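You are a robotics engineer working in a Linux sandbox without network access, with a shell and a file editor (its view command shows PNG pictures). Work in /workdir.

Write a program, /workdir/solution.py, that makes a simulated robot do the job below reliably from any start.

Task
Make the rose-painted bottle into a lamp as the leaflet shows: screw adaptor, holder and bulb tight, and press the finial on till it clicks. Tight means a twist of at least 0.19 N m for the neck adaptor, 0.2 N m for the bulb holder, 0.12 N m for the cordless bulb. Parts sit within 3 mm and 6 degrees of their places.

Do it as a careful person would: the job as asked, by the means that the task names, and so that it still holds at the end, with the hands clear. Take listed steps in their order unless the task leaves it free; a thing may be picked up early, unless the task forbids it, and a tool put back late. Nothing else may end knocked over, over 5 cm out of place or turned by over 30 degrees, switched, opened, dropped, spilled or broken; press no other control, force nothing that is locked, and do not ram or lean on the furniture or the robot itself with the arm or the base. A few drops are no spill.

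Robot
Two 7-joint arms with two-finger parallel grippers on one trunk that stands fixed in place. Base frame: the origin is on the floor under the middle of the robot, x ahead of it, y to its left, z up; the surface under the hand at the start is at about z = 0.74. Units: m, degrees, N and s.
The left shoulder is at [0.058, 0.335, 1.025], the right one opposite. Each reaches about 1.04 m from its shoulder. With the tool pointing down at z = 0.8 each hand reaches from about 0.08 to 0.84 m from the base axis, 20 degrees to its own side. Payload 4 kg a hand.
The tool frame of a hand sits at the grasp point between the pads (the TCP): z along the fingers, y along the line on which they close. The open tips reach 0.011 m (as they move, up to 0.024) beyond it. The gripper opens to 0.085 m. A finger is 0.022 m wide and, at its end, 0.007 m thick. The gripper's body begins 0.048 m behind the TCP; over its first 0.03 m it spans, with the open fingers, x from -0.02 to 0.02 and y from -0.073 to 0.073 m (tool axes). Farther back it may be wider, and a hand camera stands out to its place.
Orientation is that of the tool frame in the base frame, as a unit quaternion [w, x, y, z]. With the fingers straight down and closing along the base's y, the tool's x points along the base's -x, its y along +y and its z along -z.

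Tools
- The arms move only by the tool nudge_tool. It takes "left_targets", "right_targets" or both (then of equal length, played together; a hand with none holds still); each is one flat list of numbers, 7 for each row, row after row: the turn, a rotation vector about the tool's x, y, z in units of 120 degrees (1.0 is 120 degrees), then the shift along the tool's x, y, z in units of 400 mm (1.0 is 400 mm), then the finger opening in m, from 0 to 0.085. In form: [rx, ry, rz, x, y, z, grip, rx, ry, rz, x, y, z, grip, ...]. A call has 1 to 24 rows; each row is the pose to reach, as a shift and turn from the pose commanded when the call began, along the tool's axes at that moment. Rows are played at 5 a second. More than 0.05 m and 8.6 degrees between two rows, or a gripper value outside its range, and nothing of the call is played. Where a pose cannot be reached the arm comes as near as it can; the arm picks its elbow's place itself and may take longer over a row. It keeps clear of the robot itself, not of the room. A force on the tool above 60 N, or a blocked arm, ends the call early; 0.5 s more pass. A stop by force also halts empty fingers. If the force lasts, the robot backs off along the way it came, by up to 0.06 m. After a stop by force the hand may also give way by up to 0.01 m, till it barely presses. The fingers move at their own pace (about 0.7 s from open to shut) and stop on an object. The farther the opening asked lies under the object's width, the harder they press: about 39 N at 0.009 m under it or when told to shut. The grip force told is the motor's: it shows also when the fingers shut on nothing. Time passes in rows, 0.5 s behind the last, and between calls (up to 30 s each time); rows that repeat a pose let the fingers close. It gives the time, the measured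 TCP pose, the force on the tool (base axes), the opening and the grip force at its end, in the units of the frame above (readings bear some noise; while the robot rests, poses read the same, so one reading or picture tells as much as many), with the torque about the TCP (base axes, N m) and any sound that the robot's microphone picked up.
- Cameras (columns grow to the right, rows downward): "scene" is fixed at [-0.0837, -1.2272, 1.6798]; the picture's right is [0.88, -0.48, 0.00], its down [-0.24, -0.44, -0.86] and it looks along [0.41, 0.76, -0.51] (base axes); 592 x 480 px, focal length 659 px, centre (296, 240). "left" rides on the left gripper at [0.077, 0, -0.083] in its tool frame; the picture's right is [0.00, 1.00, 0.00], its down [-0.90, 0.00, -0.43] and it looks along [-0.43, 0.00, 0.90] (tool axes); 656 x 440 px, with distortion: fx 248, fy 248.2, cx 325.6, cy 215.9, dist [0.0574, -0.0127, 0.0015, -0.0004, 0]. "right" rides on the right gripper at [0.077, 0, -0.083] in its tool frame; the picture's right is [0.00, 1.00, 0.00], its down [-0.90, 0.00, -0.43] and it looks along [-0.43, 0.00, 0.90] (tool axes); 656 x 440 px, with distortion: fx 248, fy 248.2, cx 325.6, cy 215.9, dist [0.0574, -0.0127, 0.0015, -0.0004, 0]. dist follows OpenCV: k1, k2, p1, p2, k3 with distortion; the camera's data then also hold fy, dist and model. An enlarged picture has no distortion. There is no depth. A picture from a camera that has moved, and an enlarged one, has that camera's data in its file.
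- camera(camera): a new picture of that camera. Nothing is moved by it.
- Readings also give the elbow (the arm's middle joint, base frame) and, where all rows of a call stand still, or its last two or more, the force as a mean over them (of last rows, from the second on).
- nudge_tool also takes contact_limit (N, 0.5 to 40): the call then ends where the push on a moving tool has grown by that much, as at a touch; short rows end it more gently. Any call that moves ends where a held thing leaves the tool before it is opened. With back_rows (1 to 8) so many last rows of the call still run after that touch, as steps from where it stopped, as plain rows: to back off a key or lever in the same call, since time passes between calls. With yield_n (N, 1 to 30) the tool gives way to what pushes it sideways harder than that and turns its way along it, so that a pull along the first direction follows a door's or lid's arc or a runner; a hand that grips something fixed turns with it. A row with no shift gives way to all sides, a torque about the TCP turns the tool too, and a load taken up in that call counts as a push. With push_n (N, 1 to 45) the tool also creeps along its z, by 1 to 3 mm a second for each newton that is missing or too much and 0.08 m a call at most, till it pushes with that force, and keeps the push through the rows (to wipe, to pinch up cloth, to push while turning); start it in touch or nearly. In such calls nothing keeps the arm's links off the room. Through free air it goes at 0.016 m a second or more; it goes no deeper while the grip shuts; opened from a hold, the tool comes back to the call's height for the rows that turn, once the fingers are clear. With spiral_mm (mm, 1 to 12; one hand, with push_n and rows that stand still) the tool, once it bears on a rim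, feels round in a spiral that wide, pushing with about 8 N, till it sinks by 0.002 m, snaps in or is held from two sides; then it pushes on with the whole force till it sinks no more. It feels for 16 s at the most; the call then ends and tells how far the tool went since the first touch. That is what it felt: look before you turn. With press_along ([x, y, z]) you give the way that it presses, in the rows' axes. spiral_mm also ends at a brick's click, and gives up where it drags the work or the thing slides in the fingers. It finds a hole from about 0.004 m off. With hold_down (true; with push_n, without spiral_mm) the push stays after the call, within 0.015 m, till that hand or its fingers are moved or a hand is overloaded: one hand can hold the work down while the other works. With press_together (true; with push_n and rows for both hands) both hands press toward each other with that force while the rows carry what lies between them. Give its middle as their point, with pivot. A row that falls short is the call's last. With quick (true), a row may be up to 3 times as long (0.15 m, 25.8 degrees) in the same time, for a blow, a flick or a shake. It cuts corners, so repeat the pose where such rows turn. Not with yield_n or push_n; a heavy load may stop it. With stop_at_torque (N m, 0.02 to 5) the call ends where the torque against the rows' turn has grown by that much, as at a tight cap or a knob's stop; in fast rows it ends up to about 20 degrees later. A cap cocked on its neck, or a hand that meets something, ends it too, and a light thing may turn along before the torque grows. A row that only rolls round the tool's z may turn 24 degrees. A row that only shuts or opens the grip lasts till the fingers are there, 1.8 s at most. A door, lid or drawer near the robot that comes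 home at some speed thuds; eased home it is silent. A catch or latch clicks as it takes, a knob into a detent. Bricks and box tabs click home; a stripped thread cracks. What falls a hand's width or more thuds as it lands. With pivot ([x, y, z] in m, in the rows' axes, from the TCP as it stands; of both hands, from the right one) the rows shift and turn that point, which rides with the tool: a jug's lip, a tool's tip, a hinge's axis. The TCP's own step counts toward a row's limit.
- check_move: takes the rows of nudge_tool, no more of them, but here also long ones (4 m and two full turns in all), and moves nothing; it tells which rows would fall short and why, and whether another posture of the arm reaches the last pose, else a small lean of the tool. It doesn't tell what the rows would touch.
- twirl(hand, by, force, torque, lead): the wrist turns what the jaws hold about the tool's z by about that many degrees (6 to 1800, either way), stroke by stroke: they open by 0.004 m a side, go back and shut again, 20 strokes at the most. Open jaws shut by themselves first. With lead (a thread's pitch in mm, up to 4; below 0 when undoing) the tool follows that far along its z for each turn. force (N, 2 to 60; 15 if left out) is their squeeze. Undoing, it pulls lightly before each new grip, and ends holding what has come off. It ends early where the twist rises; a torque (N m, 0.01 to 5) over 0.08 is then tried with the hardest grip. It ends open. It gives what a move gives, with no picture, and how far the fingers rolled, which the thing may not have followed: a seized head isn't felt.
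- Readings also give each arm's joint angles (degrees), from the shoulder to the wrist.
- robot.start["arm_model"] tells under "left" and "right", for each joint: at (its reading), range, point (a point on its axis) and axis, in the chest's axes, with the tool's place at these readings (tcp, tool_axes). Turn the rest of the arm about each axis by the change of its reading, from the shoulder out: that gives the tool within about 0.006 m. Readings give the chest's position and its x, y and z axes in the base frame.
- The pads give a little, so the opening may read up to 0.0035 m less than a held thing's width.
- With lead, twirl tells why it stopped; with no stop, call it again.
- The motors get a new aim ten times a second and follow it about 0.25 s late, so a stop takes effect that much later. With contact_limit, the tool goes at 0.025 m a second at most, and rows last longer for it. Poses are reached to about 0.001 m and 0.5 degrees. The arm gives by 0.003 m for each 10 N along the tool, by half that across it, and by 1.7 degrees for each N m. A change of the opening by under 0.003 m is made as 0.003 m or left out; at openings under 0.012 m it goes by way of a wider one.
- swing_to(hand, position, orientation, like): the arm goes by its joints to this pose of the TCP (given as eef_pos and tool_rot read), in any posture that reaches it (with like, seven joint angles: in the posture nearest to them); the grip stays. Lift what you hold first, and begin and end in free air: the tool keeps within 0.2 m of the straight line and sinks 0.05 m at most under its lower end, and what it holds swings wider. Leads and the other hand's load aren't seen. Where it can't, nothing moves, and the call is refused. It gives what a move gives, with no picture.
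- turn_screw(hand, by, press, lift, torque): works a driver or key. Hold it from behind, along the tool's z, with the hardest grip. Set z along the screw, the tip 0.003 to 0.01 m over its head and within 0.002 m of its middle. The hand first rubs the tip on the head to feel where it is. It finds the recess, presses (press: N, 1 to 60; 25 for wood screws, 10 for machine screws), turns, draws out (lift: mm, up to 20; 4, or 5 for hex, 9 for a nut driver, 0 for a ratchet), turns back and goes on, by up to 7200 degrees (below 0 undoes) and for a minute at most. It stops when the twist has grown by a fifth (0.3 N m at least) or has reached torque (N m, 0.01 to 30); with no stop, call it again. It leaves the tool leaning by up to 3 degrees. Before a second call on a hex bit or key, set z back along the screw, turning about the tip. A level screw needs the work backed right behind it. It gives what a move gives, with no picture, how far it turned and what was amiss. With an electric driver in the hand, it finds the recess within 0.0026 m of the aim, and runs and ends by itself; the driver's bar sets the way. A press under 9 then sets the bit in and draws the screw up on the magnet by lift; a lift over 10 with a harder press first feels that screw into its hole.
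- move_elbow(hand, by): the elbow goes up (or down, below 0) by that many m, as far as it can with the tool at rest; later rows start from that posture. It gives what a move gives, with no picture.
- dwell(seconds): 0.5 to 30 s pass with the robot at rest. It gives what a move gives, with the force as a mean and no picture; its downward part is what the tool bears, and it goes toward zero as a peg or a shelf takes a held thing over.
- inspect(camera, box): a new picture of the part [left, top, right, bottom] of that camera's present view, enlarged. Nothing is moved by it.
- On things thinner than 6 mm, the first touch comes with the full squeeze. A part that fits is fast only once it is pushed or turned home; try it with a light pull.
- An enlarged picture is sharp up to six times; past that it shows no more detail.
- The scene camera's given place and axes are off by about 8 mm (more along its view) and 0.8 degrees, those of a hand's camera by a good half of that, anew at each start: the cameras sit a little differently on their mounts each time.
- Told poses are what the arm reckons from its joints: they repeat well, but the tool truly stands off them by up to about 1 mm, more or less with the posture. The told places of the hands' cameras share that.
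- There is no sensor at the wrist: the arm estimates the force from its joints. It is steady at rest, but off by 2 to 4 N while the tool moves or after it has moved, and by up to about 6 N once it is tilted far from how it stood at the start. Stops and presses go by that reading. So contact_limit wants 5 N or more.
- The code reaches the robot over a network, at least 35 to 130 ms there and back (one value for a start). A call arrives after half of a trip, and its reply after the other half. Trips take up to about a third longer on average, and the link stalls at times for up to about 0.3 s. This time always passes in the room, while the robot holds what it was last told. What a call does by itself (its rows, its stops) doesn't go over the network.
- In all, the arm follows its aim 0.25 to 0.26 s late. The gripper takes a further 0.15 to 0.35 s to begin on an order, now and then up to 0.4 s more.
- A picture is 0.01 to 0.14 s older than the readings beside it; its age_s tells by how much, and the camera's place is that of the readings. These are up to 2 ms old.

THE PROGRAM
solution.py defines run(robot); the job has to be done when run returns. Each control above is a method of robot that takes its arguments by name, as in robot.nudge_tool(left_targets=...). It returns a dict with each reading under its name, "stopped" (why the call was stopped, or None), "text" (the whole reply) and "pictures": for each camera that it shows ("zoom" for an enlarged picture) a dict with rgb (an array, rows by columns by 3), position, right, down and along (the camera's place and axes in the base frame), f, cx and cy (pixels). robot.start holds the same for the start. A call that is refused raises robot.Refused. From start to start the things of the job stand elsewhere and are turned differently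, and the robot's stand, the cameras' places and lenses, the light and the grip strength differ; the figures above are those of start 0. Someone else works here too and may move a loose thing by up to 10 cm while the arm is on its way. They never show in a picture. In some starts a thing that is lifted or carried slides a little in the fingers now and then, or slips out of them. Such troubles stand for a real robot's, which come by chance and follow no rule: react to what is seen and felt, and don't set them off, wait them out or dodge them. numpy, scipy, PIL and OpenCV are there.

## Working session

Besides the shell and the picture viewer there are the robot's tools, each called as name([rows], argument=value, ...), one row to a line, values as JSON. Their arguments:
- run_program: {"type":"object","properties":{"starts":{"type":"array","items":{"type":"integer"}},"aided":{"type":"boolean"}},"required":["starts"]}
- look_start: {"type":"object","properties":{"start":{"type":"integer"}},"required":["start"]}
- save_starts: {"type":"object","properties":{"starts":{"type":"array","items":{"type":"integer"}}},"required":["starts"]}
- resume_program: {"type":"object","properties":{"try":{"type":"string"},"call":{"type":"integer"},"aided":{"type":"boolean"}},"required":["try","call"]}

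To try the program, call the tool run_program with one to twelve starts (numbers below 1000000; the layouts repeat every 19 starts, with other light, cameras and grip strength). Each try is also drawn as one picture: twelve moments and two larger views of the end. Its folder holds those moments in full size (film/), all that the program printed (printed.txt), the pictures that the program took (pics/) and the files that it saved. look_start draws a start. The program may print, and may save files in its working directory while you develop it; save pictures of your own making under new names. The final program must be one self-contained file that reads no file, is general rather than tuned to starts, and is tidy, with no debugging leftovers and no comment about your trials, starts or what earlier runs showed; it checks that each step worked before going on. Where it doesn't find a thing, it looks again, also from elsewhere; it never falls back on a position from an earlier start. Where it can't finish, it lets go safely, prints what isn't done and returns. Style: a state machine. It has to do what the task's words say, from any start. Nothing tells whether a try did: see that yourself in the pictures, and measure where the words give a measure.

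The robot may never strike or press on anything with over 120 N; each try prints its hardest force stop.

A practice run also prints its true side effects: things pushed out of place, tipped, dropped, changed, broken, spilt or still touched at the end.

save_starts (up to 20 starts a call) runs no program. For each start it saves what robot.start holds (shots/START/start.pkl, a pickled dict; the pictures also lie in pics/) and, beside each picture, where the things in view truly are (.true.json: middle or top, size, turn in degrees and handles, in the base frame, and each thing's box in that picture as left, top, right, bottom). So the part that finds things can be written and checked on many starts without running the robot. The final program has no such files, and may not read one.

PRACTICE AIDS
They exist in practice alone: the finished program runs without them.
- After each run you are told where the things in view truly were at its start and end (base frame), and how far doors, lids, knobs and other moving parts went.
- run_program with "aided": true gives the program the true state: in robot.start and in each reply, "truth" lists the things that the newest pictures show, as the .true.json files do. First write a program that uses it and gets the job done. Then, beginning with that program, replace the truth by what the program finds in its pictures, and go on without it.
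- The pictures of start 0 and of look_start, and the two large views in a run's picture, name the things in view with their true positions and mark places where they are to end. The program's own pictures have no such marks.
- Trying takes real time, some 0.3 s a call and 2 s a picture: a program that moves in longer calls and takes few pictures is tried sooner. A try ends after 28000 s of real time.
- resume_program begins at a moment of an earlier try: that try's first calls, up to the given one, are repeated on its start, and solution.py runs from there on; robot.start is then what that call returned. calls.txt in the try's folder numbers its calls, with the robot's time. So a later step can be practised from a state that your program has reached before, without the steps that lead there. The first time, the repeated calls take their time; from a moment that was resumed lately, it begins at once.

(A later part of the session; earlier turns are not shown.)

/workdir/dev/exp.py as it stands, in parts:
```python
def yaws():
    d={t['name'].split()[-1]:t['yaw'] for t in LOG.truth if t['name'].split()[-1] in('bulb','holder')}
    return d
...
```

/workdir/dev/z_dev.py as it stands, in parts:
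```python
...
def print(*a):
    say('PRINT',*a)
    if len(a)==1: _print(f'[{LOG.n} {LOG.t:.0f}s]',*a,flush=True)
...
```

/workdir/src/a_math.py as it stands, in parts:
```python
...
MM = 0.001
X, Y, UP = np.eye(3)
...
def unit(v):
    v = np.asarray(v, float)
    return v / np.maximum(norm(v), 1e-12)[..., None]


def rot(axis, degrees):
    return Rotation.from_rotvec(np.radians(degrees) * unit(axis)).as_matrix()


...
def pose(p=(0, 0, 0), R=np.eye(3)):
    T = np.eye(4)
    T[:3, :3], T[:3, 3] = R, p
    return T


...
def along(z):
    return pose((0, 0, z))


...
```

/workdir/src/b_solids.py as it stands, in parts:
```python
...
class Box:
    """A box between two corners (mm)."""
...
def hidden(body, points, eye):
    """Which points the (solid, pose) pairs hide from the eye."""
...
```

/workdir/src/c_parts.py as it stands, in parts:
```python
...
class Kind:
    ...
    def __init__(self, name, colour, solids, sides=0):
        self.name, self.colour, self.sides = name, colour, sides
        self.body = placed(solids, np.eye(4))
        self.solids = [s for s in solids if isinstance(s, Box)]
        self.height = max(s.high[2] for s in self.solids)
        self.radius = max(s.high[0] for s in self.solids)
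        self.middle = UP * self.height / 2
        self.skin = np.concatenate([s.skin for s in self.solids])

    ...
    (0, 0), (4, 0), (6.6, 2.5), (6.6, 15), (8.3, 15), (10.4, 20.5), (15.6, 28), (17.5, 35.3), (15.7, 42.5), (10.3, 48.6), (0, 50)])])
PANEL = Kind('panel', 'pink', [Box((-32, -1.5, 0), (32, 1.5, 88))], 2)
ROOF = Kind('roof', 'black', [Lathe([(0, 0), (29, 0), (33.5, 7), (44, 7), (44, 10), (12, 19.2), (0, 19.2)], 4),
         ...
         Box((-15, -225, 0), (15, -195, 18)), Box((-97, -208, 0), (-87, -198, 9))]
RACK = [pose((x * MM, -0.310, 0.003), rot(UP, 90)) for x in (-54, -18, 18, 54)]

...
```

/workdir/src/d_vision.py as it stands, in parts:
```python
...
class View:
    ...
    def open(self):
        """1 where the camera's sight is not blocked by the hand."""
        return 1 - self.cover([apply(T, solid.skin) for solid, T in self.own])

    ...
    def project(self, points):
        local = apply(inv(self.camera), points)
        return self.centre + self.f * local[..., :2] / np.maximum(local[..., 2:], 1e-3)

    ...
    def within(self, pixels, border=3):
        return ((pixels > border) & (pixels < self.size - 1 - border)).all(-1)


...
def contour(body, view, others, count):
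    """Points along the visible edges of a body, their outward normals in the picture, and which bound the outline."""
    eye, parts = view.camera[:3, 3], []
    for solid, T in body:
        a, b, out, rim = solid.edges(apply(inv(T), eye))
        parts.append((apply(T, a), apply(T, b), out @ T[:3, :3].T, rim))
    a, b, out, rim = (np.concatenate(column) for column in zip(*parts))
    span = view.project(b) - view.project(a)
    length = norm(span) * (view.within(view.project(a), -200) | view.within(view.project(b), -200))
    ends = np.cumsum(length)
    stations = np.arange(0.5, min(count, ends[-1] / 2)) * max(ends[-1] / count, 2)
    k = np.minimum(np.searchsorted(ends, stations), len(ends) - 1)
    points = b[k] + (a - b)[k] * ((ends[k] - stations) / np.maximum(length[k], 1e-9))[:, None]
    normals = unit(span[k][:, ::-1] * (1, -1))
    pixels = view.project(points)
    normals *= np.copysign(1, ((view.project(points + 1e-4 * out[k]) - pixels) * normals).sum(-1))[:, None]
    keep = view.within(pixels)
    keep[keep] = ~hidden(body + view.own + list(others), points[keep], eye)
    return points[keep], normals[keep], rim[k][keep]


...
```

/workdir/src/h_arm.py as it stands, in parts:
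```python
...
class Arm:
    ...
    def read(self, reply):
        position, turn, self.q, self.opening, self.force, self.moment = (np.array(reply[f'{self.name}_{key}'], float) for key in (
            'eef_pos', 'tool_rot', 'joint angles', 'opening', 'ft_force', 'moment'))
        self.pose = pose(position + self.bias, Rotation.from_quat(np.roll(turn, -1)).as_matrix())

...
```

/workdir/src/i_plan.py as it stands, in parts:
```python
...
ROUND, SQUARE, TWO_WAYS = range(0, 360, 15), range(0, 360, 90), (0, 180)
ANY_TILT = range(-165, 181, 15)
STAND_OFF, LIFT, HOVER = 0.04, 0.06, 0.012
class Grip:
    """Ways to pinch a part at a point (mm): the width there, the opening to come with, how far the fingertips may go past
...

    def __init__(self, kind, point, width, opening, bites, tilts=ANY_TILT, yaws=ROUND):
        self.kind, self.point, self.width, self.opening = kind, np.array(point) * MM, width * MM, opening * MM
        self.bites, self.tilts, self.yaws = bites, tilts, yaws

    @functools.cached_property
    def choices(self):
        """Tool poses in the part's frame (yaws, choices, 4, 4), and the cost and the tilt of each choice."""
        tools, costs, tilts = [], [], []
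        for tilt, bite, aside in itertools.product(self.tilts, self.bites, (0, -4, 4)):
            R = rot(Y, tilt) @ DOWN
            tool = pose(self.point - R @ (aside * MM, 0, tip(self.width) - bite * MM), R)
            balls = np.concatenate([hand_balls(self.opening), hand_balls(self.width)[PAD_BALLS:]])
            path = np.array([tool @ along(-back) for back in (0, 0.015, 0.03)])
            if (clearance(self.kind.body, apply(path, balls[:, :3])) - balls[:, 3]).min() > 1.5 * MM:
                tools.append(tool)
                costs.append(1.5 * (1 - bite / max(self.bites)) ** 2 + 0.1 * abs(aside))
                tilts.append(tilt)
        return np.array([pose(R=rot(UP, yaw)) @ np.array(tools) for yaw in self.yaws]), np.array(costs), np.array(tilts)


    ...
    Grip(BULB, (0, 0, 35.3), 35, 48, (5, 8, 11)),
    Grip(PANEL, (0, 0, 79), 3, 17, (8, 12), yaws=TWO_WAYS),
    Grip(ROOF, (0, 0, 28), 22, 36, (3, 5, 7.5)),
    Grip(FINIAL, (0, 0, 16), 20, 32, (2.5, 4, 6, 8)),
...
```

```bash
cd /workdir; python - <<'E'
import json,glob
f=sorted(glob.glob('shots/0/pics/*scene.true.json'))[0]
T=json.load(open(f))
T=T if isinstance(T,list) else T.get('things',T)
for t in T: print({k:v for k,v in t.items() if k!='box'})
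E
```

```text
{'name': 'lamp foot', 'centre': [0.585, 0.045, 0.763], 'size': [0.11, 0.11, 0.028], 'yaw': -90.0, 'tilt': 0, 'foot_top_z': [0.749, 0.777]}
{'name': 'lamp bottle', 'centre': [0.716, 0.084, 0.824], 'size': [0.058, 0.058, 0.15], 'yaw': 62.0, 'tilt': 0, 'foot_top_z': [0.749, 0.899]}
{'name': 'brass dish', 'centre': [0.45, -0.186, 0.753], 'size': [0.042, 0.042, 0.009], 'yaw': 21.0, 'tilt': 0, 'foot_top_z': [0.749, 0.758]}
{'name': 'wooden bead', 'centre': [0.451, 0.053, 0.755], 'size': [0.029, 0.029, 0.013], 'yaw': 43.0, 'tilt': 0, 'foot_top_z': [0.749, 0.762]}
{'name': 'wooden bead', 'centre': [0.67, -0.251, 0.755], 'size': [0.029, 0.029, 0.013], 'yaw': -93.0, 'tilt': 0, 'foot_top_z': [0.749, 0.762]}
{'name': 'wooden bead', 'centre': [0.428, 0.355, 0.751], 'size': [0.029, 0.029, 0.013], 'yaw': -107.0, 'tilt': 41, 'foot_top_z': [0.734, 0.769]}
{'name': 'shade base', 'centre': [0.573, 0.235, 0.758], 'size': [0.082, 0.082, 0.018], 'yaw': -90.0, 'tilt': 0, 'foot_top_z': [0.749, 0.767]}
{'name': 'shade panel', 'centre': [0.531, -0.265, 0.796], 'size': [0.064, 0.003, 0.088], 'yaw': -90.0, 'tilt': 0, 'foot_top_z': [0.752, 0.84]}
{'name': 'shade panel', 'centre': [0.567, -0.265, 0.796], 'size': [0.064, 0.003, 0.088], 'yaw': -90.0, 'tilt': 0, 'foot_top_z': [0.752, 0.84]}
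{'name': 'shade panel', 'centre': [0.603, -0.265, 0.796], 'size': [0.064, 0.003, 0.088], 'yaw': -90.0, 'tilt': 0, 'foot_top_z': [0.752, 0.84]}
{'name': 'shade panel', 'centre': [0.639, -0.265, 0.796], 'size': [0.064, 0.003, 0.088], 'yaw': -90.0, 'tilt': 0, 'foot_top_z': [0.752, 0.84]}
{'name': 'shade roof', 'centre': [0.615, 0.35, 0.769], 'size': [0.088, 0.088, 0.041], 'yaw': -90.0, 'tilt': 0, 'foot_top_z': [0.749, 0.79]}
{'name': 'neck adaptor', 'centre': [0.455, -0.079, 0.756], 'size': [0.035, 0.035, 0.08], 'yaw': -92.0, 'tilt': 93, 'foot_top_z': [0.729, 0.783]}
{'name': 'bulb holder', 'centre': [0.727, -0.157, 0.766], 'size': [0.03, 0.03, 0.034], 'yaw': 51.0, 'tilt': 0, 'foot_top_z': [0.749, 0.783]}
{'name': 'cordless bulb', 'centre': [0.543, -0.157, 0.762], 'size': [0.035, 0.035, 0.05], 'yaw': -142.0, 'tilt': 72, 'foot_top_z': [0.735, 0.789]}
{'name': 'finial', 'centre': [0.425, 0.3, 0.754], 'size': [0.02, 0.02, 0.025], 'yaw': 179.0, 'tilt': 52, 'foot_top_z': [0.738, 0.77]}
```

View /workdir/start0/pics/000_scene.png

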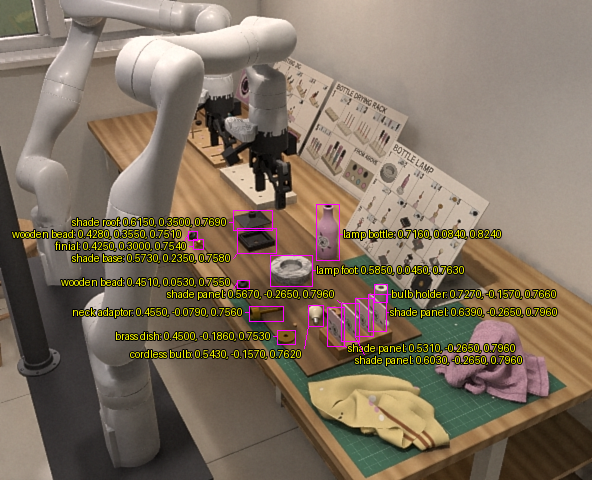

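```bash
cd /workdir; cp -r src /tmp/src_old; grep -h twirl runs/02[0-4]*/log.txt | cut -c1-420 | head -12; python - <<'E'
import re
def sub(f,a,b,n=1):
    s=open(f).read(); assert a in s,(f,a); open(f,'w').write(s.replace(a,b) if n==0 else s.replace(a,b,n))
# panel: thin axis is x
sub('src/c_parts.py',"Box((-32, -1.5, 0), (32, 1.5, 88))","Box((-1.5, -32, 0), (1.5, 32, 88))")
sub('src/c_parts.py',"RACK = [pose((x * MM, -0.310, 0.003), rot(UP, 90)) for x in (-54, -18, 18, 54)]","RACK = [pose((x * MM, -0.310, 0.003)) for x in (-54, -18, 18, 54)]")
sub('src/c_parts.py',"max(s.high[0] for s in self.solids)","max(s.high[1] for s in self.solids)")
sub('src/i_plan.py',"""    Grip(PANEL, (0, 0, 79), 3, 17, (8, 12), yaws=TWO_WAYS),
""","""    Grip(PANEL, (0, 0, 79), 3, 17, (8, 12), yaws=(90, 270)),
    Grip(PANEL, (0, 0, 60), 64, 78, (0.7,), (90,), yaws=TWO_WAYS),
""")
sub('src/i_plan.py',"""    def __init__(self, kind, point, width, opening, bites, tilts=ANY_TILT, yaws=ROUND):
        self.kind, self.point, self.width, self.opening = kind, np.array(point) * MM, width * MM, opening * MM
        self.bites, self.tilts, self.yaws = bites, tilts, yaws
""","""    def __init__(self, kind, point, width, opening, bites, tilts=ANY_TILT, yaws=ROUND, stand_off=STAND_OFF):
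        self.kind, self.point, self.width, self.opening = kind, np.array(point) * MM, width * MM, opening * MM
        self.bites, self.tilts, self.yaws, self.stand_off = bites, tilts, yaws, stand_off
""")
sub('src/i_plan.py',"path = np.array([tool @ along(-back) for back in (0, 0.015, 0.03)])","path = pose(R=rot(UP, self.yaws[0])) @ np.array([tool @ along(-back) for back in (0, 0.015, 0.03)])")
# denser contour where most is hidden
sub('src/d_vision.py',"""    stations = np.arange(0.5, min(count, ends[-1] / 2)) * max(ends[-1] / count, 2)
    k = np.minimum(np.searchsorted(ends, stations), len(ends) - 1)
    points = b[k] + (a - b)[k] * ((ends[k] - stations) / np.maximum(length[k], 1e-9))[:, None]
    normals = unit(span[k][:, ::-1] * (1, -1))
    pixels = view.project(points)
    normals *= np.copysign(1, ((view.project(points + 1e-4 * out[k]) - pixels) * normals).sum(-1))[:, None]
    keep = view.within(pixels)
    keep[keep] = ~hidden(body + view.own + list(others), points[keep], eye)
    return points[keep], normals[keep], rim[k][keep]
""","""    for tried in (count, 3 * count):
        stations = np.arange(0.5, min(tried, ends[-1] / 2)) * max(ends[-1] / tried, 2)
        k = np.minimum(np.searchsorted(ends, stations), len(ends) - 1)
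        points = b[k] + (a - b)[k] * ((ends[k] - stations) / np.maximum(length[k], 1e-9))[:, None]
        pixels = view.project(points)
        keep = view.within(pixels)
        keep[keep] = ~hidden(body + view.own + list(others), points[keep], eye)
        if keep.sum() > count / 3:
            break
    normals = unit(span[k][:, ::-1] * (1, -1))
    normals *= np.copysign(1, ((view.project(points + 1e-4 * out[k]) - pixels) * normals).sum(-1))[:, None]
    return points[keep], normals[keep], rim[k][keep]
""")
E
```

```text
[100 225s] twirl right STOP the twist at the wrist rose to the torque asked for ['fingers rolled: 713.0', 'strokes: 7'] [0.5854, 0.0455, 0.9318] F [0.3, 1.5, 0.0] M [-0.2, 0.27, 0.06] o 0.05
[311 570s] twirl right   ['fingers rolled: 890.0', 'strokes: 6'] [0.5858, 0.0439, 1.0109] F [1.8, 1.2, 0.1] M [-0.19, 0.35, 0.05] o 0.04
[312 635s] twirl right STOP the twist at the wrist rose to the torque asked for ['fingers rolled: 553.0', 'strokes: 6'] [0.5858, 0.0441, 1.0117] F [1.0, 2.4, -0.3] M [-0.31, 0.31, 0.05] o 0.04
[380 800s] twirl left   ['fingers rolled: 890.0', 'strokes: 6'] [0.586, 0.0458, 1.0435] F [0.0, -0.9, 0.4] M [0.11, -0.3, 0.04] o 0.05
[381 838s] twirl left STOP the twist at the wrist rose to the torque asked for ['fingers rolled: 181.0', 'strokes: 4'] [0.5858, 0.0459, 1.0428] F [-1.2, 0.1, -0.1] M [-0.08, -0.37, -0.09] o 0.05
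```

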